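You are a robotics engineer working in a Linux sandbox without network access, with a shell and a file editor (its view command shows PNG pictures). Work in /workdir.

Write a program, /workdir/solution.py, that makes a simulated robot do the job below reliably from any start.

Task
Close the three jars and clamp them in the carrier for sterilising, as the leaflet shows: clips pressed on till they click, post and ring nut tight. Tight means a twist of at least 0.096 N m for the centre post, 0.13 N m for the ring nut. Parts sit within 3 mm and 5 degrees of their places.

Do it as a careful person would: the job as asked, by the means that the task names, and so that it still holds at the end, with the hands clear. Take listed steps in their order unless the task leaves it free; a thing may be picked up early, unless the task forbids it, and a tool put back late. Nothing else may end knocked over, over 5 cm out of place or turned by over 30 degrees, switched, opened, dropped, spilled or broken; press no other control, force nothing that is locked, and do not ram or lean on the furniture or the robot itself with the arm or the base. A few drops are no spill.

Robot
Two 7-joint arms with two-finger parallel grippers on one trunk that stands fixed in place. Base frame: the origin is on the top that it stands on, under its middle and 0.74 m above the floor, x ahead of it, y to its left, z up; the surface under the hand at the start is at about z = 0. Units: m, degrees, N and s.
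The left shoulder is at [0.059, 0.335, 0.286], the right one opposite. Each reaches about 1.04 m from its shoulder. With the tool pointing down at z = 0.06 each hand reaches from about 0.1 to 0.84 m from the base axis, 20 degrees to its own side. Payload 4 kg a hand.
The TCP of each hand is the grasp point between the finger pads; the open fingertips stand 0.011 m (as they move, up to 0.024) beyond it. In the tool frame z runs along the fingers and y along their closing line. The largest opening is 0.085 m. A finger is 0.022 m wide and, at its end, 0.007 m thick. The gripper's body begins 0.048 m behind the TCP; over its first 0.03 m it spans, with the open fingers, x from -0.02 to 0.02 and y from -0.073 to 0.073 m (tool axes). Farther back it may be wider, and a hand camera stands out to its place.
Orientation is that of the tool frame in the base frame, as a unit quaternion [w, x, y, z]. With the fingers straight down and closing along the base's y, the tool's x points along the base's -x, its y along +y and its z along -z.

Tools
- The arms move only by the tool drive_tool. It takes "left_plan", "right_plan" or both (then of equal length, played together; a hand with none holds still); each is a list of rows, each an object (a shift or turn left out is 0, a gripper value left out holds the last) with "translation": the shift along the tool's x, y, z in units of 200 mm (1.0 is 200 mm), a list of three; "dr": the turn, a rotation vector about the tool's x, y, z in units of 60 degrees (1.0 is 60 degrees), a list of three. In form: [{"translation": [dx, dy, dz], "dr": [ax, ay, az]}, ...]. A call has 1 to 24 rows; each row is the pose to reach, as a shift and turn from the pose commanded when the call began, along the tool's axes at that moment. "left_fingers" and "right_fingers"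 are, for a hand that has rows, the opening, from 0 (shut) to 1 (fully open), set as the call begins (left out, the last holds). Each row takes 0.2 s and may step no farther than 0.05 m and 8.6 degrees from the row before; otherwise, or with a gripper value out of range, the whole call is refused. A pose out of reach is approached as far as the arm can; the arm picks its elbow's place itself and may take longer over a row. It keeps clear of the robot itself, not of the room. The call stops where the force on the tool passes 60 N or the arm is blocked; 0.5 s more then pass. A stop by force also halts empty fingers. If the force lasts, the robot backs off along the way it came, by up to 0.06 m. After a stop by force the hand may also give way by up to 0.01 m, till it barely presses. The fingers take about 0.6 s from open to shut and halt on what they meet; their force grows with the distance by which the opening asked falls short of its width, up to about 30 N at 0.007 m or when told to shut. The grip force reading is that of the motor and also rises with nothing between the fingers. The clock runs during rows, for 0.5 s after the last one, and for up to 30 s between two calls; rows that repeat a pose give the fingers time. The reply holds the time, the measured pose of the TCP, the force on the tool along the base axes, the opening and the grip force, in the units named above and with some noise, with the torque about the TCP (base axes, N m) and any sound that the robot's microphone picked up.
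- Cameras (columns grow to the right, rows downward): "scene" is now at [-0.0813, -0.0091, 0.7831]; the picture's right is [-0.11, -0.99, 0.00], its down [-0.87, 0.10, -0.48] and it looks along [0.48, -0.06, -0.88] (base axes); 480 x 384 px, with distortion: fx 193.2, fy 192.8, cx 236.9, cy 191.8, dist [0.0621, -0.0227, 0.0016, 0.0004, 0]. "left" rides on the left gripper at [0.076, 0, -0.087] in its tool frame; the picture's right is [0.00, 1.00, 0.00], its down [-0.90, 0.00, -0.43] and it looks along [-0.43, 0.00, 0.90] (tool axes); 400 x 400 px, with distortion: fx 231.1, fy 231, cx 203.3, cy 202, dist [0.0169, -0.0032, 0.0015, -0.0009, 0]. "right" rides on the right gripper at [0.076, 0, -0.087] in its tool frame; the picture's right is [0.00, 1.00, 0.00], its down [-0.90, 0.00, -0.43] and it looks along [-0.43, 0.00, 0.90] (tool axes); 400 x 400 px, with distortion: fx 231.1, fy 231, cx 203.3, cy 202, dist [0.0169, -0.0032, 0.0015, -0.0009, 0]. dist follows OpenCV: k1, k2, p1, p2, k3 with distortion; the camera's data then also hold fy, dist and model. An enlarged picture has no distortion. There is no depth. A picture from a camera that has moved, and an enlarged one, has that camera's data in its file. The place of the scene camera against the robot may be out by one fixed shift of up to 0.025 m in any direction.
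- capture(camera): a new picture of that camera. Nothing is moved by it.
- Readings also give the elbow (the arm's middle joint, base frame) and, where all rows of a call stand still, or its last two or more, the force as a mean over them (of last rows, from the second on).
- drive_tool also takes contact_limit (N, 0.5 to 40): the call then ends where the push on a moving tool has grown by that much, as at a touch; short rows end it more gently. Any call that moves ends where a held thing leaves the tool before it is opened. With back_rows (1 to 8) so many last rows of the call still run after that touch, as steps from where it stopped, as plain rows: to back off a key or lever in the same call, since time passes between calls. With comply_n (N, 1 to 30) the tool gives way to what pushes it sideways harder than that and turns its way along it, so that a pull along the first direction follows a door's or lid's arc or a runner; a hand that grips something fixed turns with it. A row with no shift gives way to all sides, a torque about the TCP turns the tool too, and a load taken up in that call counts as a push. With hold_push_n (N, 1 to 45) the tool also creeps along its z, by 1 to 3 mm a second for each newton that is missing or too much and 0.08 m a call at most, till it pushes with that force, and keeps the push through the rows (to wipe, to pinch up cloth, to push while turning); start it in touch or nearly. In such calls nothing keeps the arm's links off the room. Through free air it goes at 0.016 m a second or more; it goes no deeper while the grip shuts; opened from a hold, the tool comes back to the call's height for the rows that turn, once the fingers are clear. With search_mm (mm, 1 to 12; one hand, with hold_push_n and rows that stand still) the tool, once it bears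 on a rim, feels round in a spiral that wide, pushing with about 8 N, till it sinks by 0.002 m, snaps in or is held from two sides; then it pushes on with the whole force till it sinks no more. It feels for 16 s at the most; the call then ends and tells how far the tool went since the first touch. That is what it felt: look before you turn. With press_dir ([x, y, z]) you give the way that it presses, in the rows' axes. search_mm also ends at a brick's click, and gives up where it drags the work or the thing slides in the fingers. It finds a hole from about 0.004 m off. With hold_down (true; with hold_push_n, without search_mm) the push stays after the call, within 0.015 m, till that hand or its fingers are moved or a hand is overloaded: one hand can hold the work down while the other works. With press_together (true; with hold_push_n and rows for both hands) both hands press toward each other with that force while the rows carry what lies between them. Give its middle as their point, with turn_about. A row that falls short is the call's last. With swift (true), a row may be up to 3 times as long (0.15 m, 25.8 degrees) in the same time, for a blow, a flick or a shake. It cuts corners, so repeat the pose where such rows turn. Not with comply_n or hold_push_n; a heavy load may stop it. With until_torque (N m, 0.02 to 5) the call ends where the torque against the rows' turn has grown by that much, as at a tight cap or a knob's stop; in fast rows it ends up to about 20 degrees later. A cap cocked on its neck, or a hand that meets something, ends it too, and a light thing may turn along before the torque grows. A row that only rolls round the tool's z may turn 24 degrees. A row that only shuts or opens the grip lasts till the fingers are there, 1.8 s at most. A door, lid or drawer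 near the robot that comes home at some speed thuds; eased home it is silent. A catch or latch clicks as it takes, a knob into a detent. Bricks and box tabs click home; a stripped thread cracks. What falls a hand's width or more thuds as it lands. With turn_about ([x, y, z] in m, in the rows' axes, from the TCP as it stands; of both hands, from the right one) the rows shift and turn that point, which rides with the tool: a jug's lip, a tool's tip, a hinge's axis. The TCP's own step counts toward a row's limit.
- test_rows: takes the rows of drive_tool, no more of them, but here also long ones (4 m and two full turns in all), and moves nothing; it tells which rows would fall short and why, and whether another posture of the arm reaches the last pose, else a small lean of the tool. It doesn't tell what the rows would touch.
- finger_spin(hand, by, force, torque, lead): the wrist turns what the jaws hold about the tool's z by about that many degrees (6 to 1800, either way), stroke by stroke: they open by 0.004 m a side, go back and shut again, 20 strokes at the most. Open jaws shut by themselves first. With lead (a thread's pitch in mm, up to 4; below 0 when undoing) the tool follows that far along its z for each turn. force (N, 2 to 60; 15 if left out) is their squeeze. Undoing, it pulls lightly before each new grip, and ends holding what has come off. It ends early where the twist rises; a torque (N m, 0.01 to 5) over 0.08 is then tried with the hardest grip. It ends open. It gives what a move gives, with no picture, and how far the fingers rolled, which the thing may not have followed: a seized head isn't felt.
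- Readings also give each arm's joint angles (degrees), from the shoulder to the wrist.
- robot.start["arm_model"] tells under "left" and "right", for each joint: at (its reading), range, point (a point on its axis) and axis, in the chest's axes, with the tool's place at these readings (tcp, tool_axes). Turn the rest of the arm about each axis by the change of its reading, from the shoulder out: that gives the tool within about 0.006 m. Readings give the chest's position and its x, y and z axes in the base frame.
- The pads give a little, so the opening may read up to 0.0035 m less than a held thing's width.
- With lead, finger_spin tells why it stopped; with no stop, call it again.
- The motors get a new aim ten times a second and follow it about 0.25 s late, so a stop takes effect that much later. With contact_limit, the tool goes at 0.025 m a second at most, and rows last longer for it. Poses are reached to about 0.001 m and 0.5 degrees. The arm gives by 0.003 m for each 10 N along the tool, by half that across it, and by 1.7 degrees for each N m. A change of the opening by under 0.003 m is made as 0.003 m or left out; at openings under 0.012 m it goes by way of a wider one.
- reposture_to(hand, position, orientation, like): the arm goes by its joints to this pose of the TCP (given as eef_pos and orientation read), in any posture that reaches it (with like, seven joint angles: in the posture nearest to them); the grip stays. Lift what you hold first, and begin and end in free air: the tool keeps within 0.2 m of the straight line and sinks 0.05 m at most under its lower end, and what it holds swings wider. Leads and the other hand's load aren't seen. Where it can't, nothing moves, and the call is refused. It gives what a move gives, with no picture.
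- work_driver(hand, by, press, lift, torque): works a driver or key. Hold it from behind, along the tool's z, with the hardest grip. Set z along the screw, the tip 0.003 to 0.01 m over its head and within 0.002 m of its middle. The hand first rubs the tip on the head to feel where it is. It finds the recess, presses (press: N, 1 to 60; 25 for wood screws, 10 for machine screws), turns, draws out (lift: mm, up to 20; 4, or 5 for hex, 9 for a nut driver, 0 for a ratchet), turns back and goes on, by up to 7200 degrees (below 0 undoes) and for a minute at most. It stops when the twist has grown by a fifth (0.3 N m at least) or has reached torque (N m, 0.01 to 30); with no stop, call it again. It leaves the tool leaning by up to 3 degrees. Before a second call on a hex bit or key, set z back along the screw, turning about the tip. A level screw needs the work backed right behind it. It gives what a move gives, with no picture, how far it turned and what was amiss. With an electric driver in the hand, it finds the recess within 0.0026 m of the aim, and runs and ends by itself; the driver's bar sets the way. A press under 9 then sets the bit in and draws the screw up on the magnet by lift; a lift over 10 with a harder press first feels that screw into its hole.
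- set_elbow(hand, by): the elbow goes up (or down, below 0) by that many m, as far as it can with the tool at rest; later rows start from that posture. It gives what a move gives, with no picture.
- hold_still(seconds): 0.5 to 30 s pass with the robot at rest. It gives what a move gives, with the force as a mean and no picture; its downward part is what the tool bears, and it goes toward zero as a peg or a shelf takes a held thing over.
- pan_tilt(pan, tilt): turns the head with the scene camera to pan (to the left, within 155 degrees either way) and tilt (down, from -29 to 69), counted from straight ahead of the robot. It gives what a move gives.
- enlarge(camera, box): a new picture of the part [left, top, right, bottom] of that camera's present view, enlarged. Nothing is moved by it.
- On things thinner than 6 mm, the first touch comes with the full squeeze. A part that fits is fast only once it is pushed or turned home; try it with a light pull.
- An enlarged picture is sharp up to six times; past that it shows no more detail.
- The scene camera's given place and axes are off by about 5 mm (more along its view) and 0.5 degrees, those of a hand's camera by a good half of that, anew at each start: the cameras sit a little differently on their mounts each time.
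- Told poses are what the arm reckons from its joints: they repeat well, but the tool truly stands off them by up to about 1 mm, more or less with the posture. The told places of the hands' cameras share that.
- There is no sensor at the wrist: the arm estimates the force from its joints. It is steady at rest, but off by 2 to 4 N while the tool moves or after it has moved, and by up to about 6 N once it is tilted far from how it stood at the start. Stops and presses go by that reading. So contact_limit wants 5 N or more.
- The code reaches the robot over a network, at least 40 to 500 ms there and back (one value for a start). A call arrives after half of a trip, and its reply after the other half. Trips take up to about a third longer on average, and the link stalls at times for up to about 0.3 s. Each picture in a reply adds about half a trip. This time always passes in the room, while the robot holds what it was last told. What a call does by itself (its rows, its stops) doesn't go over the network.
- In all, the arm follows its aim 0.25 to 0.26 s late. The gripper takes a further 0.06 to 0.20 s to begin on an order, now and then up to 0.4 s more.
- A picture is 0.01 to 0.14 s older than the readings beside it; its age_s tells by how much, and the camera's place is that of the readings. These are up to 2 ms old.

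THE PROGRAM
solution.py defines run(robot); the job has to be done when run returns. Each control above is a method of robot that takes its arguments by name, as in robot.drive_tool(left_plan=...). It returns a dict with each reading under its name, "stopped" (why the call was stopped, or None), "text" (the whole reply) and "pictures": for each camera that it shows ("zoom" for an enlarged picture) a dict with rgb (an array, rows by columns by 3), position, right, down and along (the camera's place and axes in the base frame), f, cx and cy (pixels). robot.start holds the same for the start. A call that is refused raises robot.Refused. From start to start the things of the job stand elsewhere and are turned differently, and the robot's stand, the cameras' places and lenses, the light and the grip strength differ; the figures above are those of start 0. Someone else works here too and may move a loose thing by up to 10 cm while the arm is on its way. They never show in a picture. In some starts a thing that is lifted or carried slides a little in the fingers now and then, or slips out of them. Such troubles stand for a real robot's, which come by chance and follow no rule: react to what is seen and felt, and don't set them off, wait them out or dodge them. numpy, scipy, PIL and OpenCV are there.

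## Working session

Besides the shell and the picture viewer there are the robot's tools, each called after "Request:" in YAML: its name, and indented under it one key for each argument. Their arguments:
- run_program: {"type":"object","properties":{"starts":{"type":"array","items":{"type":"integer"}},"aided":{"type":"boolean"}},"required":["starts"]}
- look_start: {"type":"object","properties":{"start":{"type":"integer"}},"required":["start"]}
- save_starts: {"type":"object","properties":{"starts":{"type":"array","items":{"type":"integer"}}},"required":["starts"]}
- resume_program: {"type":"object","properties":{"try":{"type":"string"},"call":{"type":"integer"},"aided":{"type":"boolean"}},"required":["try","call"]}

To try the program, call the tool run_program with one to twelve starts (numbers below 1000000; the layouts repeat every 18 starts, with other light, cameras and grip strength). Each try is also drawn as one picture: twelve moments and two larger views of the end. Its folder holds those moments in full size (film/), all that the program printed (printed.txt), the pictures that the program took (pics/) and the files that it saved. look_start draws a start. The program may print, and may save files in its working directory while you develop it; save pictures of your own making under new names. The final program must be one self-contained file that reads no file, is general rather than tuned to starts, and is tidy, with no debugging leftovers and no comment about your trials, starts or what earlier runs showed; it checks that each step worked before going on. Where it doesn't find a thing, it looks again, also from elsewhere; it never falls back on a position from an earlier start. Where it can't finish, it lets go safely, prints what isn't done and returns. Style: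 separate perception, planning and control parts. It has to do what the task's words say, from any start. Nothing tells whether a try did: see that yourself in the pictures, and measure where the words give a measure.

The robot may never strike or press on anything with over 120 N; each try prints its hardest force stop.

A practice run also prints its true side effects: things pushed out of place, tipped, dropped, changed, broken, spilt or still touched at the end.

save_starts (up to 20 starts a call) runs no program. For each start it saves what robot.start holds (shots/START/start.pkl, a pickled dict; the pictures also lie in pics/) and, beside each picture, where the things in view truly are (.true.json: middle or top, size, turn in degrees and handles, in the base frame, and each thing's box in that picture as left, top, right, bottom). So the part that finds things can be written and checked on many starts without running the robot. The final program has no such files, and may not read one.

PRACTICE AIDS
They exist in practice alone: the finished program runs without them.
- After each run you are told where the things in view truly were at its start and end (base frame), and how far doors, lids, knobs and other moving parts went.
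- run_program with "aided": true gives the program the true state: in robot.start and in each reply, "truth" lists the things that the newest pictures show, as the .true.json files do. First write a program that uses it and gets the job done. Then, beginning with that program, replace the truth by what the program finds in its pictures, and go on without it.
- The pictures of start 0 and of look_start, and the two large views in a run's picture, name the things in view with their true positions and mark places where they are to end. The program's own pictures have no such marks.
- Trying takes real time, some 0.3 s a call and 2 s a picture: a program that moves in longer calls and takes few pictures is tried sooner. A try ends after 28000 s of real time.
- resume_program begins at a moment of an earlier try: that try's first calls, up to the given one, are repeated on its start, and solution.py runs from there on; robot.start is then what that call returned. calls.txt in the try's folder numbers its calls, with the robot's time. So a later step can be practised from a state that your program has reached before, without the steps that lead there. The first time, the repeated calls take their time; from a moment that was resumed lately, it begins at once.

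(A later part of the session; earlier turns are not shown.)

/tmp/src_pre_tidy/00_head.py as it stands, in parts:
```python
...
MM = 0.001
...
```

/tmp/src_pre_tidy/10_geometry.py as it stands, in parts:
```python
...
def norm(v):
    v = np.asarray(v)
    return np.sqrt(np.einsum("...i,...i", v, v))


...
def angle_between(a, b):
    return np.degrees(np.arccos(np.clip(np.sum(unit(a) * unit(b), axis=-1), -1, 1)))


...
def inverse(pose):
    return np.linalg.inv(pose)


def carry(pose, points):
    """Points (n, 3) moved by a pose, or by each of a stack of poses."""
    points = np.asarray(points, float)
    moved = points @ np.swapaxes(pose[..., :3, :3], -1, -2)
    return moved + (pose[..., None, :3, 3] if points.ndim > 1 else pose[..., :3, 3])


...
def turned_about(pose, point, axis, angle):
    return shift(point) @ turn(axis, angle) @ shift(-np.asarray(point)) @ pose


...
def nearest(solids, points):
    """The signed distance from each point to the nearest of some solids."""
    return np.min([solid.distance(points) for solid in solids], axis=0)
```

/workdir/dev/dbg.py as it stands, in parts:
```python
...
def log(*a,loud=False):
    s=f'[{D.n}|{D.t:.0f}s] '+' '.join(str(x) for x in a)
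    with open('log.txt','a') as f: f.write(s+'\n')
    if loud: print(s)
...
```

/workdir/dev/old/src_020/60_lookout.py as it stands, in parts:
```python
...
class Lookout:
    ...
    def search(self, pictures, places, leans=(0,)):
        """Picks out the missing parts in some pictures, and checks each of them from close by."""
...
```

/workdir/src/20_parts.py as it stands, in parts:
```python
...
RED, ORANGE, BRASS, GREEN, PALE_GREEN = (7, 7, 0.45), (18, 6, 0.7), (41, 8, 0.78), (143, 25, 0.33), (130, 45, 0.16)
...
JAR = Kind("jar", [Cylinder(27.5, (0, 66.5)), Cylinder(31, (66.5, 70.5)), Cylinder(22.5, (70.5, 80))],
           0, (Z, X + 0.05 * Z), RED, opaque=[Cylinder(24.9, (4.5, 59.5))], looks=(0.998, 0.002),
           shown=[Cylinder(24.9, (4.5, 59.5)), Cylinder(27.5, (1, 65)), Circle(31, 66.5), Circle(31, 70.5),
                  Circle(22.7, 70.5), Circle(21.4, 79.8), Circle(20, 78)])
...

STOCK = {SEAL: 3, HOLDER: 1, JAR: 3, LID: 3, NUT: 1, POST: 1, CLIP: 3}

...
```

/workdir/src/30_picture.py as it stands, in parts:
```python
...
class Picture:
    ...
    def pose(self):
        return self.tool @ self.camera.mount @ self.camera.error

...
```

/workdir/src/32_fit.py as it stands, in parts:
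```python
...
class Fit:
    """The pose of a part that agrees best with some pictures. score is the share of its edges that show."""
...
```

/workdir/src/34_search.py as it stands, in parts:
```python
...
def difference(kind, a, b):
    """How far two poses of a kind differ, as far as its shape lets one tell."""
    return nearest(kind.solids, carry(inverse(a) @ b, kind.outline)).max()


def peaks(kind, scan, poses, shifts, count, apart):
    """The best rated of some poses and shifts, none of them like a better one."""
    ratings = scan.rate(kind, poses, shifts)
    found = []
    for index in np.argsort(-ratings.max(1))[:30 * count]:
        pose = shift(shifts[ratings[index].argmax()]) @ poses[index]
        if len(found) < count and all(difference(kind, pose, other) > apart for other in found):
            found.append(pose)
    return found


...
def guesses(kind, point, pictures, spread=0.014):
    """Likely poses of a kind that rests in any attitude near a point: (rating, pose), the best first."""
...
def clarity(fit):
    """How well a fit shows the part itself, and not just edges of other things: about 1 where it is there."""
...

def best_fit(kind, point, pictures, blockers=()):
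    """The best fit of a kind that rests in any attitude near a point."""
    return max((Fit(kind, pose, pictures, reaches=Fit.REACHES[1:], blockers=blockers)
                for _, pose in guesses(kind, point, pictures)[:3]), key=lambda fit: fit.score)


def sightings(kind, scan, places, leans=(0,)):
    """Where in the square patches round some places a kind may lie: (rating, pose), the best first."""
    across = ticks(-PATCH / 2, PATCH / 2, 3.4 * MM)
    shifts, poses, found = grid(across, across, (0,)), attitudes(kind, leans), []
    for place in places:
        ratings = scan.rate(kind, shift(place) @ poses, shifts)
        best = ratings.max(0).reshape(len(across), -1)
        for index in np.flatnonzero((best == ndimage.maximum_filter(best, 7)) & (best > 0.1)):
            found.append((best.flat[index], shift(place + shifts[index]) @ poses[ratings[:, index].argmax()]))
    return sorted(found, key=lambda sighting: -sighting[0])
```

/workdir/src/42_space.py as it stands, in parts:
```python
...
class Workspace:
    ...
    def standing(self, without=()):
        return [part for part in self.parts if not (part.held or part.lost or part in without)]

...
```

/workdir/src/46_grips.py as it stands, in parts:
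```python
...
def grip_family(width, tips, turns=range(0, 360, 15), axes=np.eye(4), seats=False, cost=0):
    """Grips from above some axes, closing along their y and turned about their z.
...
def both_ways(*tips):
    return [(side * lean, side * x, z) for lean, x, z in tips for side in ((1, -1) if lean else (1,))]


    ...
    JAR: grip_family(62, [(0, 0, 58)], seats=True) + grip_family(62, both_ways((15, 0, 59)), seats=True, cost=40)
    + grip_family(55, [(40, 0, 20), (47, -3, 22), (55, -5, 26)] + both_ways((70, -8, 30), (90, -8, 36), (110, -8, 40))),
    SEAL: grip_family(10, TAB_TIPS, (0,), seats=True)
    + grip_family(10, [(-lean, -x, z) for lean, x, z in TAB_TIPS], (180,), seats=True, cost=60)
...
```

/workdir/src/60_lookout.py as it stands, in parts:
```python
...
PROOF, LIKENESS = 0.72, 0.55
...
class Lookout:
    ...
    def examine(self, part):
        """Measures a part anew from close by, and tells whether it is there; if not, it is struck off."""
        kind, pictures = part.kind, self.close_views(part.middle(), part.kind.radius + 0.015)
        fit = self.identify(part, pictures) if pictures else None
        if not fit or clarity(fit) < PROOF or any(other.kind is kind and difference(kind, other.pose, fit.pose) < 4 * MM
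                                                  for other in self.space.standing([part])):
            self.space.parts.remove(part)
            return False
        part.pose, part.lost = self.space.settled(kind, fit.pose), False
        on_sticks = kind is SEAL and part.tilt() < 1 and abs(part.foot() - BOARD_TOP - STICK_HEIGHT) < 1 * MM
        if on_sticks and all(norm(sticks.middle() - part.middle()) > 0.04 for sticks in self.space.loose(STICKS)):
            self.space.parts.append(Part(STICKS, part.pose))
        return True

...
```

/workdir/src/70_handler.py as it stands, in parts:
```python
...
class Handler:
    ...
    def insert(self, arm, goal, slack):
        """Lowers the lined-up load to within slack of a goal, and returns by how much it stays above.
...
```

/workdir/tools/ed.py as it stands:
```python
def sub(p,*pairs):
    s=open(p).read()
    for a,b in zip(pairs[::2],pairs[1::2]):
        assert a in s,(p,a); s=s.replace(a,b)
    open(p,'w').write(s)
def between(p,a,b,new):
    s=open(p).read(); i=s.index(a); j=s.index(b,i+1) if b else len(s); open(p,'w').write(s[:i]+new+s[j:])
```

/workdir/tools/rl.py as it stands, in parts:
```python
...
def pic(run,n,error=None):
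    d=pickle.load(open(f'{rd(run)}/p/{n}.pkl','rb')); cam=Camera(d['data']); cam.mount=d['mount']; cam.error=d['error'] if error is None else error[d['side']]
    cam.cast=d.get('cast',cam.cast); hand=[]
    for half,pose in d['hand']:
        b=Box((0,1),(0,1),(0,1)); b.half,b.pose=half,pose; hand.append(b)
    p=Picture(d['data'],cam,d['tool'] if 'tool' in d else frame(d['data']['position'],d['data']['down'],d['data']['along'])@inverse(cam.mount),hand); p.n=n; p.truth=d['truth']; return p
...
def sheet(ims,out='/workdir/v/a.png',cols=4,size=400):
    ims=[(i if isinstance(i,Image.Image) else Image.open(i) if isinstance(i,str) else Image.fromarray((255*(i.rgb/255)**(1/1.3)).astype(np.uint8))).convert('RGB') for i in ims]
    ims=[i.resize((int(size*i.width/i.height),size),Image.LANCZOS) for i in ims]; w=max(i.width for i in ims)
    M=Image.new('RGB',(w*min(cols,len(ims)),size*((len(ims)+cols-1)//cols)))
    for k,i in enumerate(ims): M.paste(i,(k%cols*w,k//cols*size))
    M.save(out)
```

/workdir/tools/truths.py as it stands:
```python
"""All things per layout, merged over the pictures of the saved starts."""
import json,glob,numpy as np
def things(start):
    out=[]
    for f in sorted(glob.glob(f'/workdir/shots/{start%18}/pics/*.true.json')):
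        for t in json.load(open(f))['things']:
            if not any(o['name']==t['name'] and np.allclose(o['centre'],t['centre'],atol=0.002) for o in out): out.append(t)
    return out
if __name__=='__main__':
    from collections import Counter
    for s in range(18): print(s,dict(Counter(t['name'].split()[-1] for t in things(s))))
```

```bash
cd /workdir/tools && export OMP_NUM_THREADS=1 && cat > jars.py <<'EOF'
"""Close looks at jars that truly lie or stand on their heads."""
from rl import *
import re
def cases():
    out=[]
    for f in sorted(glob.glob('/workdir/runs/0[12]*/log.txt')):
        run=f.split('/')[-2]; seen=set()
        for l in open(f):
            m=re.search(r'identify jar (\S+) c(\S+) .*mid \[(.*?)\] TRUE\((\S+?),(\S+?),(\S+?)\|y(\S+) t(\S+) .*\[(.*)\]',l)
            if m:
                mid=np.array(m[3].split(),float); c=np.array([m[4],m[5],m[6]],float); ns=tuple(eval('['+m[9]+']'))
                if float(m[8])>30 and norm((mid-c)[:2])<22 and ns not in seen and len(ns)>1:
                    seen.add(ns); out.append((run,ns,mid/1e3,c/1e3,float(m[8]),float(m[2])))
    return out
if __name__=='__main__':
    C=cases(); print(len(C),sum(c[4]>150 for c in C))
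    for run,ns,mid,c,tilt,cl in C:
        if tilt>150: continue
        try: P=[pic(run,n) for n in ns]
        except Exception as e: continue
        t=time.time(); f=best_fit(JAR,np.r_[mid[:2],0.005],P)
        g=Fit(JAR,f.pose@turned_about(np.eye(4),0.032*Z,np.cross(Z,f.pose[2,:3]),180),P,reaches=Fit.REACHES[1:])
        g2=Fit(JAR,turned_about(f.pose,carry(f.pose,0.032*Z),Z,180),P,reaches=Fit.REACHES[1:])
        print(run,ns[-1],'t%.0f'%tilt,' | '.join('%.2f c%.2f d%4.1f t%.0f'%(x.score,clarity(x),norm((carry(x.pose,JAR.middle)-c)[:2])*1e3,angle_between(x.pose[:3,2],Z)) for x in (f,g,g2)))
EOF
timeout 570 python3 jars.py
```

```text
86 47
021_start11 210 t87 0.36 c0.94 d 0.8 t87 | 0.29 c0.66 d15.3 t93 | 0.24 c0.60 d15.7 t90
021_start11 329 t87 0.38 c0.96 d 1.3 t87 | 0.30 c0.79 d14.4 t95 | 0.24 c0.66 d14.3 t91
021_start11 357 t87 0.46 c1.16 d 1.1 t86 | 0.34 c0.81 d14.6 t94 | 0.23 c0.48 d15.6 t88
023_start6 204 t87 0.38 c0.91 d 1.7 t85 | 0.29 c0.78 d13.9 t95 | 0.20 c0.53 d14.1 t87
023_start6 234 t87 0.39 c1.06 d 1.1 t87 | 0.30 c0.86 d14.6 t93 | 0.25 c0.66 d14.7 t91
023_start6 328 t87 0.56 c1.34 d 1.2 t87 | 0.35 c0.84 d14.9 t95 | 0.25 c0.55 d15.4 t88
023_start6 443 t87 0.52 c1.17 d 1.4 t87 | 0.33 c0.72 d14.0 t94 | 0.26 c0.59 d14.5 t89
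023_start8 230 t87 0.31 c0.81 d 0.8 t87 | 0.25 c0.65 d15.8 t93 | 0.21 c0.60 d16.3 t90
023_start8 425 t87 0.52 c1.22 d 1.2 t87 | 0.31 c0.78 d16.2 t94 | 0.27 c0.56 d17.0 t89
025_start65 215 t87 0.35 c0.96 d 0.7 t87 | 0.29 c0.77 d14.9 t94 | 0.23 c0.67 d15.6 t91
025_start65 355 t87 0.44 c1.12 d 2.5 t85 | 0.32 c0.80 d12.9 t95 | 0.25 c0.61 d12.6 t87
025_start65 365 t87 0.47 c1.20 d 1.1 t87 | 0.33 c0.81 d13.7 t94 | 0.26 c0.68 d15.1 t89
025_start66 388 t87 0.39 c1.03 d 0.6 t87 | 0.31 c0.89 d15.1 t94 | 0.22 c0.54 d16.1 t88
025_start66 482 t87 0.52 c1.30 d 0.9 t87 | 0.31 c0.80 d14.1 t94 | 0.25 c0.59 d14.6 t90
025_start69 276 t87 0.38 c1.00 d 2.3 t85 | 0.26 c0.70 d13.0 t96 | 0.20 c0.47 d13.2 t88
025_start69 542 t87 0.46 c1.18 d 1.6 t87 | 0.34 c0.75 d13.6 t94 | 0.27 c0.67 d14.0 t89
025_start70 129 t87 0.44 c1.18 d 2.0 t87 | 0.30 c0.78 d14.0 t94 | 0.25 c0.71 d13.7 t91
025_start70 162 t87 0.40 c1.06 d 1.5 t87 | 0.31 c0.81 d14.1 t94 | 0.28 c0.74 d13.8 t90
025_start70 350 t87 0.53 c1.29 d 1.2 t87 | 0.34 c0.88 d14.0 t94 | 0.30 c0.56 d14.6 t89
025_start70 440 t87 0.44 c1.11 d 2.4 t87 | 0.31 c0.74 d14.4 t93 | 0.25 c0.70 d14.3 t89
025_start70 468 t87 0.56 c1.36 d 0.3 t86 | 0.34 c0.74 d14.9 t94 | 0.24 c0.45 d15.7 t88
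025_start71 108 t87 0.40 c1.04 d 1.3 t87 | 0.32 c0.90 d14.5 t93 | 0.25 c0.77 d14.9 t91
025_start71 443 t87 0.62 c1.53 d 0.9 t87 | 0.37 c0.90 d13.9 t94 | 0.31 c0.71 d15.1 t90
027_start61 386 t87 0.48 c1.18 d 0.7 t87 | 0.34 c0.99 d14.6 t94 | 0.25 c0.56 d14.9 t89
027_start70 143 t87 0.31 c0.86 d14.3 t95 | 0.40 c1.05 d 1.4 t87 | 0.26 c0.56 d 2.0 t93
027_start70 161 t87 0.37 c0.93 d 1.5 t87 | 0.30 c0.83 d13.9 t95 | 0.22 c0.52 d13.9 t89
027_start70 345 t87 0.32 c0.91 d13.9 t92 | 0.40 c0.99 d 1.9 t87 | 0.37 c0.94 d 1.7 t88
027_start70 354 t87 0.37 c0.87 d 1.7 t87 | 0.30 c0.87 d13.9 t94 | 0.26 c0.65 d14.6 t90
027_start70 363 t87 0.40 c0.96 d 1.9 t87 | 0.32 c0.75 d13.8 t93 | 0.29 c0.77 d13.9 t90
027_start70 372 t87 0.37 c0.83 d 1.7 t87 | 0.29 c0.77 d13.8 t94 | 0.22 c0.50 d14.4 t87
027_start70 396 t87 0.33 c0.79 d 1.3 t87 | 0.29 c0.77 d14.1 t94 | 0.23 c0.54 d14.7 t90
027_start70 500 t87 0.43 c1.17 d 2.0 t87 | 0.35 c0.96 d14.5 t93 | 0.27 c0.80 d15.0 t90
027_start70 1015 t87 0.41 c0.89 d 1.4 t87 | 0.32 c0.81 d13.7 t94 | 0.27 c0.60 d14.7 t89
027_start70 1047 t87 0.42 c0.92 d 0.9 t87 | 0.33 c0.81 d14.3 t94 | 0.29 c0.56 d15.3 t88
027_start70 1080 t87 0.41 c1.00 d 1.5 t87 | 0.32 c0.84 d13.8 t94 | 0.27 c0.54 d14.8 t88
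027_start78 197 t87 0.31 c0.77 d 1.2 t86 | 0.25 c0.67 d14.5 t95 | 0.19 c0.47 d14.2 t88
027_start78 233 t87 0.32 c0.91 d 1.6 t87 | 0.27 c0.76 d14.0 t94 | 0.21 c0.67 d15.0 t90
027_start78 322 t87 0.43 c1.03 d 1.3 t86 | 0.33 c0.87 d14.4 t95 | 0.25 c0.53 d14.6 t87
027_start78 413 t87 0.40 c0.85 d 0.2 t87 | 0.30 c0.70 d15.1 t94 | 0.25 c0.62 d16.1 t90
```

```bash
cd /workdir/runs && awk -F'[[|]' '($2>=979 && $2<=988) || ($2>=1015 && $2<=1038) || ($2>=1047 && $2<=1064) || ($2>=1080 && $2<=1112)' 027_start70/log.txt | grep -v "fit " | sed "s/'hardest press[^']*',\? \?//; s/'stops so far[^']*'//" | cut -c1-215
```

```text
[979|1908s] measure_hold hold (-34.3,0.1,-0.5|y-179.4 t69.8) seen (-33.6,0.1,-2.0|y-179.4 t69.9) cpu 0.3
[980|1910s]     . drive l 4  [170.5  24.6  65.5] F [0.4, -1.0, -3.1] Mz 0.15 o 0.0548 g 41.3 
[982|1911s] pick  cpu 0.9
[983|1914s]     . drive l 8  [272.8  94.6  69.5] F [1.2, -1.5, -4.2] Mz 0.2 o 0.0548 g 40.5 
[985|1915s] SLID jar [-0.4 -0.   0.6] [ 0.1  0.5 -0. ]
[986|1917s]     . drive l 10 {'contact_limit': 6.0} [273.2  95.2  63.2] F [-0.3, -0.5, -2.1] Mz 0.43 o 0.0548 g 41.3 ['stopped in row 5 (left hand): the force on the tool changed by as much as was asked; the command
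[986|1917s] lower 12.0 mm above cpu 0.0
[987|1918s]     . drive l 1 {'fingers': 0.882} [273.   95.2  63.4] F [-0.6, -0.7, 0.9] Mz 0.42 o 0.0747 g 0.3 
[988|1920s]     . drive l 3  [291.1  95.1 105.3] F [0.2, -1.3, -0.5] Mz 0.13 o 0.0747 g 0.0 
[1015|1963s] view left cpu 0.6
[1015|1963s]   identify jar 0.41 c0.98 (304.7,95.0,37.6|y-69.0 t87.0) mid [264.7  94.4  39.7] TRUE(266,95,40|y95 t87 z-6-85) [1009, 1012, 1015]
[1015|1963s] next_move left jar (304.7,95.0,37.5|y-179.2 t87.0) w55/0 pitch 34->60 DOWN (271.9,94.9,14.8|y-149.6 t10.0) cost 414 cpu 2.6
[1016|1968s]     . drive l 1 {'fingers': 0.788} [416.  151.3 231.3] F [0.7, -2.3, -1.0] Mz 0.17 o 0.0668 g 0.0 
[1017|1973s]     . drive l 20  [254.7  67.6 132.4] F [1.1, -3.0, 0.7] Mz 0.58 o 0.0668 g 0.0 
[1020|1979s]     . drive l 10 {'contact_limit': 8} [267.9  88.6  49. ] F [0.3, -3.0, 1.3] Mz 0.61 o 0.0668 g 0.0 
[1022|1981s]     . drive l 1 {'fingers': 0.471} [267.7  88.1  49.2] F [0.1, -3.1, 1.2] Mz 0.59 o 0.0545 g 40.9 
[1024|1982s] measure_hold hold (-30.6,0.1,23.2|y-59.2 t109.8) seen (-30.6,0.3,22.8|y-58.6 t110.1) cpu 0.3
[1025|1984s]     . drive l 4  [267.7  88.1  73.7] F [0.2, -3.3, -1.8] Mz 0.42 o 0.0545 g 41.2 
[1027|1986s] pick  cpu 0.9
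[1028|1989s]     . drive l 13  [275.4  93.6  88.4] F [-3.5, 0.0, 40.0] Mz 0.53 o 0.0545 g 40.5 
[1029|1990s]     . drive l 1  [274.4  95.   89.4] F [1.5, 0.1, -0.2] Mz 0.37 o 0.0545 g 40.3 [, 'stopped in row 1 (left hand): the force on the tool passed its limit at 64 N (the readings are from after the ']
[1029|1990s] !! drive_tool stopped in row 1 (left hand): the force on the tool passed its limit at 64 N (the readings are from 
[1029|1990s]    posture [8.4, 64.6, -32.2, 85.6, -3.0, 87.1, 142.8]
[1029|1990s] CLEAR HAND <run_path>.Setback: the left arm was stopped: stopped in row 1 (left hand): the force on the tool passed its limit at 64 N (the re
[1030|1992s]     . drive l 3 {'contact_limit': 20} [274.1  94.7 118.8] F [2.1, -0.3, -2.0] Mz 0.26 o 0.0545 g 40.6 []
[1033|1997s]     . drive l 12  [267.6  87.6  68.3] F [-0.8, -1.6, -4.1] Mz 0.58 o 0.0545 g 40.5 []
[1036|2001s]     . drive l 10 {'contact_limit': 6.0} [267.5  88.   49.4] F [-0.3, -1.7, -2.3] Mz 0.53 o 0.0545 g 40.7 [, 'stopped in row 9 (left hand): the force on the tool changed by as much as was asked; the comm
[1036|2001s] lower 0.1 mm above cpu 0.0
[1037|2002s]     . drive l 1 {'fingers': 0.882} [267.6  87.6  49.4] F [-0.5, -2.3, -0.1] Mz 0.46 o 0.0755 g 0.1 []
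[1038|2003s]     . drive l 3  [255.1  65.6  87.6] F [1.2, -2.7, 0.1] Mz 0.49 o 0.0755 g 0.1 []
[1047|2017s] view left cpu 0.6
[1047|2017s]   identify jar 0.42 c0.92 (304.2,94.0,36.9|y-66.0 t87.0) mid [264.3  93.4  39. ] TRUE(265,94,40|y95 t87 z-6-85) [1041, 1044, 1047]
[1047|2017s] next_move left jar (304.2,94.0,37.4|y-179.1 t87.0) w55/0 pitch 34->60 DOWN (268.4,101.0,14.8|y-89.6 t10.0) cost 619 cpu 2.4
[1048|2023s]     . drive l 1 {'fingers': 0.788} [413.2 147.4 233.1] F [2.0, -1.3, -0.3] Mz 0.23 o 0.0668 g 0.1 []
[1049|2028s]     . drive l 20  [255.1  65.6 132.1] F [-1.4, -2.9, 0.0] Mz 0.46 o 0.0668 g 0.0 []
[1052|2033s]     . drive l 10 {'contact_limit': 8} [267.6  87.2  48.7] F [0.0, -1.9, 0.8] Mz 0.35 o 0.0668 g 0.1 []
[1054|2036s]     . drive l 2  [268.7  87.7  48.9] F [0.2, -1.8, 0.9] Mz 0.33 o 0.0668 g 0.0 []
[1055|2037s]     . drive l 1 {'fingers': 0.471} [268.8  87.6  49. ] F [0.3, -2.3, 0.5] Mz 0.34 o 0.0548 g 40.5 []
[1057|2038s] measure_hold hold (-29.6,0.2,22.6|y-59.7 t109.7) seen (-29.7,0.4,22.2|y-59.2 t110.1) cpu 0.3
[1058|2040s]     . drive l 4  [268.7  87.7  74.2] F [-1.0, -3.2, -2.3] Mz 0.41 o 0.0548 g 40.7 []
[1060|2041s] pick  cpu 0.9
[1061|2046s]     . drive l 18  [269.5 102.5  84.6] F [0.7, -6.2, 35.3] Mz -0.08 o 0.0548 g 40.8 []
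[1062|2047s]     . drive l 1  [267.7 101.5  84.1] F [-0.2, 0.0, -2.8] Mz 0.36 o 0.0548 g 40.8 [, 'stopped in row 1 (left hand): the force on the tool passed its limit at 67 N (the readings are from after the ']
[1062|2047s] !! drive_tool stopped in row 1 (left hand): the force on the tool passed its limit at 67 N (the readings are from 
[1062|2047s]    posture [-28.0, 59.3, -38.1, 126.0, -32.3, 37.5, 150.3]
[1062|2047s] CLEAR HAND <run_path>.Setback: the left arm was stopped: stopped in row 1 (left hand): the force on the tool passed its limit at 67 N (the re
[1063|2049s]     . drive l 3 {'contact_limit': 20} [267.5 101.8 114.7] F [0.6, -1.3, -2.5] Mz 0.01 o 0.0548 g 41.4 []
[1080|2075s] view left cpu 0.6
[1080|2075s]   identify jar 0.41 c0.89 (304.7,93.6,37.6|y77.7 t87.0) mid [264.8  93.1  39.7] TRUE(266,94,40|y95 t87 z-6-85) [1074, 1077, 1080]
[1080|2075s] next_move left jar (304.7,93.6,37.4|y-179.2 t87.0) w55/0 pitch 34->60 DOWN (418.4,140.8,14.8|y-89.6 t10.0) cost 842 cpu 2.7
[1081|2081s]     . drive l 1 {'fingers': 0.788} [413.7 148.  232.6] F [0.4, -2.7, 0.0] Mz 0.22 o 0.0668 g 0.0 []
[1082|2085s]     . drive l 20  [254.4  65.8 132.1] F [0.6, -1.5, -0.1] Mz 0.53 o 0.0668 g 0.1 []
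[1085|2091s]     . drive l 10 {'contact_limit': 8} [267.2  86.8  49.1] F [-0.6, -2.8, 1.4] Mz 0.57 o 0.0668 g 0.1 []
[1087|2093s]     . drive l 2  [268.1  87.6  49.1] F [-0.5, -2.8, 1.1] Mz 0.54 o 0.0668 g 0.0 []
[1088|2094s]     . drive l 1 {'fingers': 0.471} [268.1  87.4  49.1] F [-0.6, -3.1, 1.0] Mz 0.54 o 0.0545 g 40.7 []
[1090|2096s] measure_hold hold (-30.5,0.0,23.0|y-59.3 t109.8) seen (-30.6,0.3,22.6|y-58.7 t110.1) cpu 0.3
[1091|2098s]     . drive l 4  [268.3  87.7  74.2] F [1.4, -2.7, -2.7] Mz 0.46 o 0.0545 g 40.0 []
[1093|2099s] pick  cpu 0.9
[1094|2104s]     . drive l 22  [420.9 145.1  71.6] F [0.0, 0.2, -0.1] Mz 0.2 o 0.0545 g 40.8 []
[1097|2108s]     . drive l 10 {'contact_limit': 6.0} [420.6 145.3  53.6] F [-0.3, -1.7, 1.8] Mz 0.34 o 0.0545 g 40.4 [, 'stopped in row 9 (left hand): the force on the tool changed by as much as was asked; the comma
[1097|2108s] lower 0.9 mm above cpu 0.0
[1098|2110s]     . drive l 1 {'fingers': 0.882} [420.5 145.3  53.5] F [-0.1, -2.0, 1.8] Mz 0.35 o 0.0747 g 0.1 []
[1099|2111s]     . drive l 3  [439.8 179.6  76.6] F [0.0, -2.1, 1.2] Mz 0.25 o 0.0747 g 0.1 []
[1100|2114s]     . drive l 8  [457.4 159.2 204.4] F [1.9, -2.0, 0.8] Mz 0.15 o 0.0747 g 0.1 []
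[1102|2115s] view left cpu 0.9
[1103|2118s]     . drive l 8  [312.2  11.6 245.8] F [-0.8, -3.7, 1.2] Mz 0.35 o 0.0747 g 0.0 []
[1105|2120s] view left cpu 0.7
[1106|2123s]     . drive l 8  [470.2 -15.5 245.6] F [0.3, -2.1, -0.4] Mz 0.35 o 0.0747 g 0.1 []
[1108|2124s] view left cpu 0.8
[1108|2124s]   identify jar 0.60 c1.40 (417.7,140.9,11.3|y-7.5 t0.2) mid [417.6 140.9  51.3] TRUE(418,142,50|y-126 t0 z10-90) [1102, 1105, 1108]
[1108|2124s] next_move left jar (417.6,140.9,10.0|y-7.5 t0.0) w62/0 pitch 0->0 SEAT (347.7,-55.1,18.7|y-45.5 t0.0) cost 56 cpu 0.8
[1109|2127s]     . drive l 1 {'fingers': 0.871} [469.9 -15.4 245.5] F [0.4, -2.3, 0.1] Mz 0.44 o 0.0747 g 0.1 []
[1110|2129s]     . drive l 8  [416.9 141.6 131.2] F [1.1, -4.2, -0.2] Mz 0.23 o 0.0747 g 0.1 []
```

```bash
cd /workdir/tools && export OMP_NUM_THREADS=1 && python3 - <<'EOF'
from ed import *
S='../src/'
sub(S+'20_parts.py','0, (Z, X + 0.05 * Z), RED,','0, (Z, X + 0.05 * Z, -Z), RED,','''STOCK = {''','''JAR_REVERSED = turned_about(np.eye(4), 32 * MM * Z, X, 180)
STOCK = {''')
between(S+'34_search.py','def best_fit(','def sightings(','''def best_fit(kind, point, pictures, blockers=()):
    """The best fit of a kind that rests in any attitude near a point.

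    A jar's filling looks alike from both ends and its glass is faint, so it is also tried the other way round.
    """
    def best(poses):
        fits = [Fit(kind, pose, pictures, reaches=Fit.REACHES[1:], blockers=blockers) for pose in poses]
        return max(fits, key=lambda fit: fit.score)

    fit = best(pose for _, pose in guesses(kind, point, pictures)[:3])
    return best([fit.pose, fit.pose @ JAR_REVERSED]) if kind is JAR else fit


''')
sub(S+'46_grips.py','''    + grip_family(55, [(40, 0, 20), (47, -3, 22), (55, -5, 26)] + both_ways((70, -8, 30), (90, -8, 36), (110, -8, 40))),
''','''    + grip_family(55, [(40, 0, 20), (47, -3, 22), (55, -5, 26)])
    + grip_family(55, both_ways((70, -8, 30), (90, -8, 36), (110, -8, 40), (135, -5, 36))),
''')
sub(S+'60_lookout.py','''        if not fit or clarity(fit) < PROOF or any(other.kind is kind and difference(kind, other.pose, fit.pose) < 4 * MM
                                                  for other in self.space.standing([part])):
''','''        others = [other for other in self.space.standing([part]) if other.kind is kind]
        if not fit or clarity(fit) < PROOF or any(coincide(kind, other.pose, fit.pose) for other in others):
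''')
sub(S+'34_search.py','''def peaks(''','''def coincide(kind, a, b):
    """Whether two poses of a kind can only be those of one and the same part."""
    return difference(kind, a, b) < 4 * MM or nearest(kind.solids, carry(inverse(a) @ b, kind.middle)) < -8 * MM


def peaks(''')
EOF
cat > /tmp/j2.py <<'EOF'
import sys; sys.path.insert(0,'/workdir/tools')
from jars import *
C=cases()
for run,ns,mid,c,tilt,cl in C[int(sys.argv[1])::2]:
    P=[pic(run,n) for n in ns]; x=best_fit(JAR,np.r_[mid[:2],0.005],P); t=angle_between(x.pose[:3,2],Z); d=norm((carry(x.pose,JAR.middle)-c)[:2])*1e3
    print(run[-7:],ns[-1],'%s t%.0f/%.0f %.2f c%.2f d%.1f'%('BAD' if abs(t-tilt)>3 or d>3.5 else '',t,tilt,x.score,clarity(x),d),end=' | ')
print()
EOF
(python3 /tmp/j2.py 0 & python3 /tmp/j2.py 1; wait)
```

```text
start11 210  t87/87 0.37 c0.93 d0.8 | start11 357  t86/87 0.49 c1.17 d1.0 | _start6 234  t87/87 0.39 c1.06 d1.1 | _start6 443  t87/87 0.51 c1.15 d1.4 | _start8 425  t87/87 0.52 c1.25 d1.2 | start65 355  t86/87 0.44 c1.11 d2.3 | start66 388  t87/87 0.39 c1.04 d0.6 | start69 276  t86/87 0.38 c0.92 d2.3 | start70 129  t87/87 0.44 c1.18 d2.0 | start70 350  t87/87 0.53 c1.29 d1.2 | start70 468  t86/87 0.56 c1.36 d0.3 | start71 443  t87/87 0.62 c1.53 d0.9 | start61 495  t180/180 0.61 c1.39 d0.8 | start61 530  t180/180 0.62 c1.34 d0.7 | start61 571  t180/180 0.63 c1.41 d0.3 | start61 611  t180/180 0.62 c1.32 d0.3 | start61 718  t180/180 0.63 c1.44 d0.1 | start61 745  t180/180 0.63 c1.39 d0.2 | start61 789  t180/180 0.59 c1.40 d0.4 | start61 808  t180/180 0.62 c1.35 d0.1 | start61 920  t179/180 0.61 c1.23 d0.3 | start61 1150  t180/180 0.62 c1.36 d0.2 | start61 1192  t180/180 0.59 c1.24 d0.1 | start61 1211  t180/180 0.61 c1.30 d0.2 | start61 1349  t179/180 0.61 c1.27 d0.4 | start61 1371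  t180/180 0.58 c1.10 d0.2 | start70 143  t87/87 0.40 c0.99 d1.4 | start70 345  t87/87 0.40 c0.96 d1.9 | start70 363  t87/87 0.40 c0.96 d1.9 | start70 396  t87/87 0.33 c0.80 d1.2 | start70 549  t178/180 0.52 c1.10 d0.7 | start70 575  t180/180 0.60 c1.19 d0.7 | start70 602  t179/180 0.53 c1.09 d0.8 | start70 629  t180/180 0.60 c1.30 d1.1 | start70 653  t179/180 0.57 c1.14 d0.5 | start70 680  t180/180 0.61 c1.38 d0.9 | start70 792  t180/180 0.61 c1.29 d0.7 | start70 1047  t87/87 0.41 c0.91 d0.9 | start70 1186  t180/180 0.61 c1.34 d1.2 | start70 1290  t180/180 0.59 c1.21 d1.0 | start70 1425  t180/180 0.59 c1.27 d0.8 | start78 197  t86/87 0.31 c0.77 d1.3 | start78 322  t86/87 0.42 c1.02 d1.2 | 
start11 329  t87/87 0.38 c0.96 d1.3 | _start6 204  t85/87 0.38 c0.91 d1.7 | _start6 328  t87/87 0.55 c1.35 d1.2 | _start8 230  t87/87 0.31 c0.81 d0.8 | start65 215  t87/87 0.35 c0.97 d0.7 | start65 365  t87/87 0.47 c1.21 d1.1 | start66 482  t87/87 0.52 c1.30 d0.9 | start69 542  t87/87 0.46 c1.18 d1.5 | start70 162  t87/87 0.40 c1.06 d1.6 | start70 440  t87/87 0.44 c1.11 d2.4 | start71 108  t87/87 0.40 c1.04 d1.3 | start61 386  t87/87 0.48 c1.18 d0.7 | start61 512  t180/180 0.62 c1.35 d0.6 | start61 552  t180/180 0.63 c1.40 d0.2 | start61 600  t180/180 0.58 c1.28 d0.3 | start61 620  t180/180 0.62 c1.37 d0.0 | start61 727  t179/180 0.60 c1.32 d0.1 | start61 760  t180/180 0.63 c1.50 d0.1 | start61 799  t180/180 0.62 c1.35 d0.2 | start61 910  t180/180 0.62 c1.39 d0.4 | start61 1135  t180/180 0.62 c1.34 d0.2 | start61 1165  t180/180 0.63 c1.38 d0.2 | start61 1201  t180/180 0.62 c1.30 d0.2 | start61 1338  t180/180 0.62 c1.38 d0.5 | start61 1361 BAD t172/180 0.37 c0.73 d3.5 | start61 1380  t180/180 0.62 c1.36 d0.1 | start70 161  t87/87 0.37 c0.93 d1.5 | start70 354  t87/87 0.37 c0.87 d1.7 |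 start70 372  t87/87 0.37 c0.86 d1.6 | start70 500  t87/87 0.43 c1.17 d2.0 | start70 566  t180/180 0.60 c1.22 d0.7 | start70 593  t179/180 0.55 c0.97 d0.7 | start70 611  t179/180 0.56 c1.04 d0.9 | start70 644  t179/180 0.60 c1.33 d1.0 | start70 671  t179/180 0.52 c1.08 d0.5 | start70 689  t180/180 0.57 c1.21 d1.0 | start70 1015  t87/87 0.41 c0.89 d1.4 | start70 1080  t87/87 0.41 c1.00 d1.5 | start70 1280  t180/180 0.55 c1.30 d0.9 | start70 1299  t180/180 0.60 c1.33 d1.0 | start70 1665  t180/180 0.57 c1.22 d1.1 | start78 233  t87/87 0.32 c0.90 d1.7 | start78 413  t87/87 0.40 c0.85 d0.2 | 
```

```bash
cd /workdir/tools && python3 -c "
from rl import *
sheet(['/workdir/runs/027_start72/film/00_0s.png','/workdir/runs/027_start72/film/01_58s.png'],cols=2,size=600)"; cat st.py | head -30; cat startcheck.py; cat mock.py
```

```text
"""A planning scene from a state that a development run saved."""
from pc2 import *
import glob
KK={k.name:k for k in (BOARD,STICKS,CARRIER,POST,JAR,SEAL,LID,CLIP,HOLDER,NUT)}
def scene(run,n,call=None):
    S=pickle.load(open(f'/workdir/runs/{run}/state{n}.pkl','rb')); m=mock.Mock(int(run.split('start')[1]),G); crew=Crew(Link(m),S['board']); sp=crew.space
    for name,pose,*flags in S['parts']:
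        p=Part(KK[name],pose); p.held,p.lost,p.fitted=flags; sp.parts.append(p)
    seats=assembly(sp.parts[0])
    for seat,i in zip(seats,S['seats']): seat.part=None if i is None else sp.parts[i]
    if call:
        f=open(f'/workdir/runs/{run}/moves.pkl','rb')
        while True:
            c,name,k,b,a=pickle.load(f)
            if c>=call: break
        for h in m.k: m.q[h]=np.array(a[h+'_joint angles']); m.aim[h]=m.k[h].forward(m.q[h][None])[0][0]
        crew.arms[0].link.call('hold_still',seconds=0.5)
        for arm,s in zip(crew.arms,S['arms']): arm.aim=arm.tool; arm.rest_posture=s['rest']; arm.resting=s['resting']
    else:
        for arm in sorted(crew.arms,key=lambda a:a.side): crew.send_to_rest(arm)
    return crew,sp,Planner(sp),seats
def say(mv): return f'{mv.arm.side} {mv.part.kind.name} {pp(mv.part.pose)} w{mv.grip.width*1e3:.0f}/{gap(mv.grip.pose,mv.grip.approach)[1]:.0f} pitch {pitch(mv.part.pose@mv.grip.approach):.0f}->{pitch(mv.goals[0]@mv.grip.pose):.0f} {"SEAT" if mv.seat else "DOWN"} {[pp(g) for g in mv.goals[:3]]} cost {mv.cost:.0f}'
"""The survey's motions for all saved starts with the kinematic mock."""
from plancheck import *
np.set_printoptions(precision=0,suppress=True,linewidth=200)
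import truths
if os.environ.get('SWAY'): Workspace.ELBOW_SWAY=float(os.environ['SWAY'])
starts=[int(a) for a in sys.argv[1:]] or sorted(int(s) for s in os.listdir('/workdir/shots'))
for s in starts:
    m=mock.Mock(s,G); c=[t for t in truths.things(s) if 'base' in t['name'] or 'carrier' in t['name']][0]
    board=pickle.load(open('/workdir/tools/boards.pkl','rb'))[s%18]
    crew=Crew(Link(m),board); lo=Lookout(crew); sp=crew.space; t=time.time(); out=[]
    r0=[sp.arm_room(a,a.posture[None])[0]*1e3 for a in crew.arms]
    arms=sorted(crew.arms,key=lambda arm:norm(arm.tool[:2,3]-lo.carrier.pose[:2,3]))
    try:
        out.append(len(lo.views(arms[0],lo.carrier.pose[:3,3],0.16,FAR,2))); lo.carrier.lost=False
        for arm in arms:
            persist(crew.call_on,arm)
            out.append(len(lo.views(arm,lo.carrier.middle(),0.105,CLOSE,4,[[arm.sign*y+c for c in(0,30,-30)] for y in(0,90,180,270)])))
            out.append(sum(len(lo.views(arm,carry(sp.board,(x,arm.sign*y,0.015)),0.15,FAR,1,[range(0,360,90)])) for x,y in lo.TILES))
    except Setback as e: out.append(str(e))
    print(s,np.array(r0),out,'cpu %.0f sim %.0f calls %d'%(time.time()-t,m.t,m.calls),flush=True)
"""Kinematic stand-in for the robot: python3 tools/mock.py START"""
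import pickle,sys,time,numpy as np
from scipy.spatial.transform import Rotation
class Mock:
    class Refused(Exception): pass
    def __init__(s,start,G,verbose=False):
        s.G=G; s.start=pickle.load(open(f'/workdir/shots/{start}/start.pkl','rb')); s.t=0; s.verbose=verbose; s.calls=0
        import json
        import truths; s.start['truth']=truths.things(start)
        s.k={h:G['Kinematics'](s.start['arm_model'][h],G['shift'](s.start['chest position'])) for h in('left','right')}
        s.q={h:np.array(s.start[h+'_joint angles']) for h in s.k}; s.open={h:0.085 for h in s.k}
        s.aim={h:s.k[h].forward(s.q[h][None])[0][0] for h in s.k}
    def reply(s,dt):
        s.t+=dt; s.calls+=1; r={'stopped':None,'text':'','time_s':round(s.t,1),'pictures':{},'truth':s.start['truth']}
        for h in s.k:
            T=s.k[h].forward(s.q[h][None])[0][0]
            r.update({h+'_eef_pos':T[:3,3].round(4).tolist(),h+'_orientation':np.roll(Rotation.from_matrix(T[:3,:3]).as_quat(),1).round(3).tolist(),h+'_joint angles':s.q[h].round(1).tolist(),h+'_opening':s.open[h],h+'_wrist_force':[0,0,0],h+'_moment':[0,0,0],h+'_gripper_force':0})
        return r
    def drive_tool(s,**k):
        for h in s.k:
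            if h+'_plan' in k:
                rows=k[h+'_plan']; assert 1<=len(rows)<=24; prev=s.aim[h]; A=prev
                for row in rows:
                    T=A@s.G['twist'](np.r_[np.array(row['translation'])*0.2,np.radians(np.array(row['dr'])*60)])
                    d,a=s.G['gap'](prev,T)
                    if d>0.05 or a>8.6: raise s.Refused(f'step {d} {a}')
                    for _ in range(4): s.q[h]=s.k[h].nudge(s.q[h][None],T)[0][0]
                    if s.k[h].slack(s.q[h])<0: print('MOCK joint limit',h,s.q[h].round())
                    prev=T
                s.aim[h]=prev
                if h+'_fingers' in k: s.open[h]=k[h+'_fingers']*0.085
                if s.verbose: print('   drive',h,len(rows),s.q[h].round())
        return s.reply(0.8+0.2*len(rows))
    def reposture_to(s,hand,position,orientation,like):
        d=np.abs(s.q[hand]-like).max(); s.q[hand]=np.array(like); s.aim[hand]=s.k[hand].forward(s.q[hand][None])[0][0]
        if s.verbose: print('   swing',hand,s.q[hand].round())
        return s.reply(1+d/19)
    def enlarge(s,camera,box):
        d=dict(s.start['pictures'][camera])
        if camera!='scene':
            G=s.G; T0=s.k[camera].forward(np.array([s.start[camera+'_joint angles']]))[0][0]
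            C=s.k[camera].forward(s.q[camera][None])[0][0]@np.linalg.inv(T0)@G['frame'](d['position'],d['down'],d['along'])
            d.update(position=C[:3,3],right=C[:3,0],down=C[:3,1],along=C[:3,2])
        s.t+=0.4; return {'text':'','pictures':{'zoom':d},'truth':s.start['truth']}
    def __getattr__(s,n): return lambda **k: s.reply(0.5)
if __name__=='__main__':
    G={}; exec(compile(open('/workdir/solution.py').read(),'solution.py','exec'),G)
    m=Mock(int(sys.argv[1]),G,len(sys.argv)>2); t=time.time(); G['run'](m); print('MOCK done: cpu %.1f sim %.0f calls %d'%(time.time()-t,m.t,m.calls))
```

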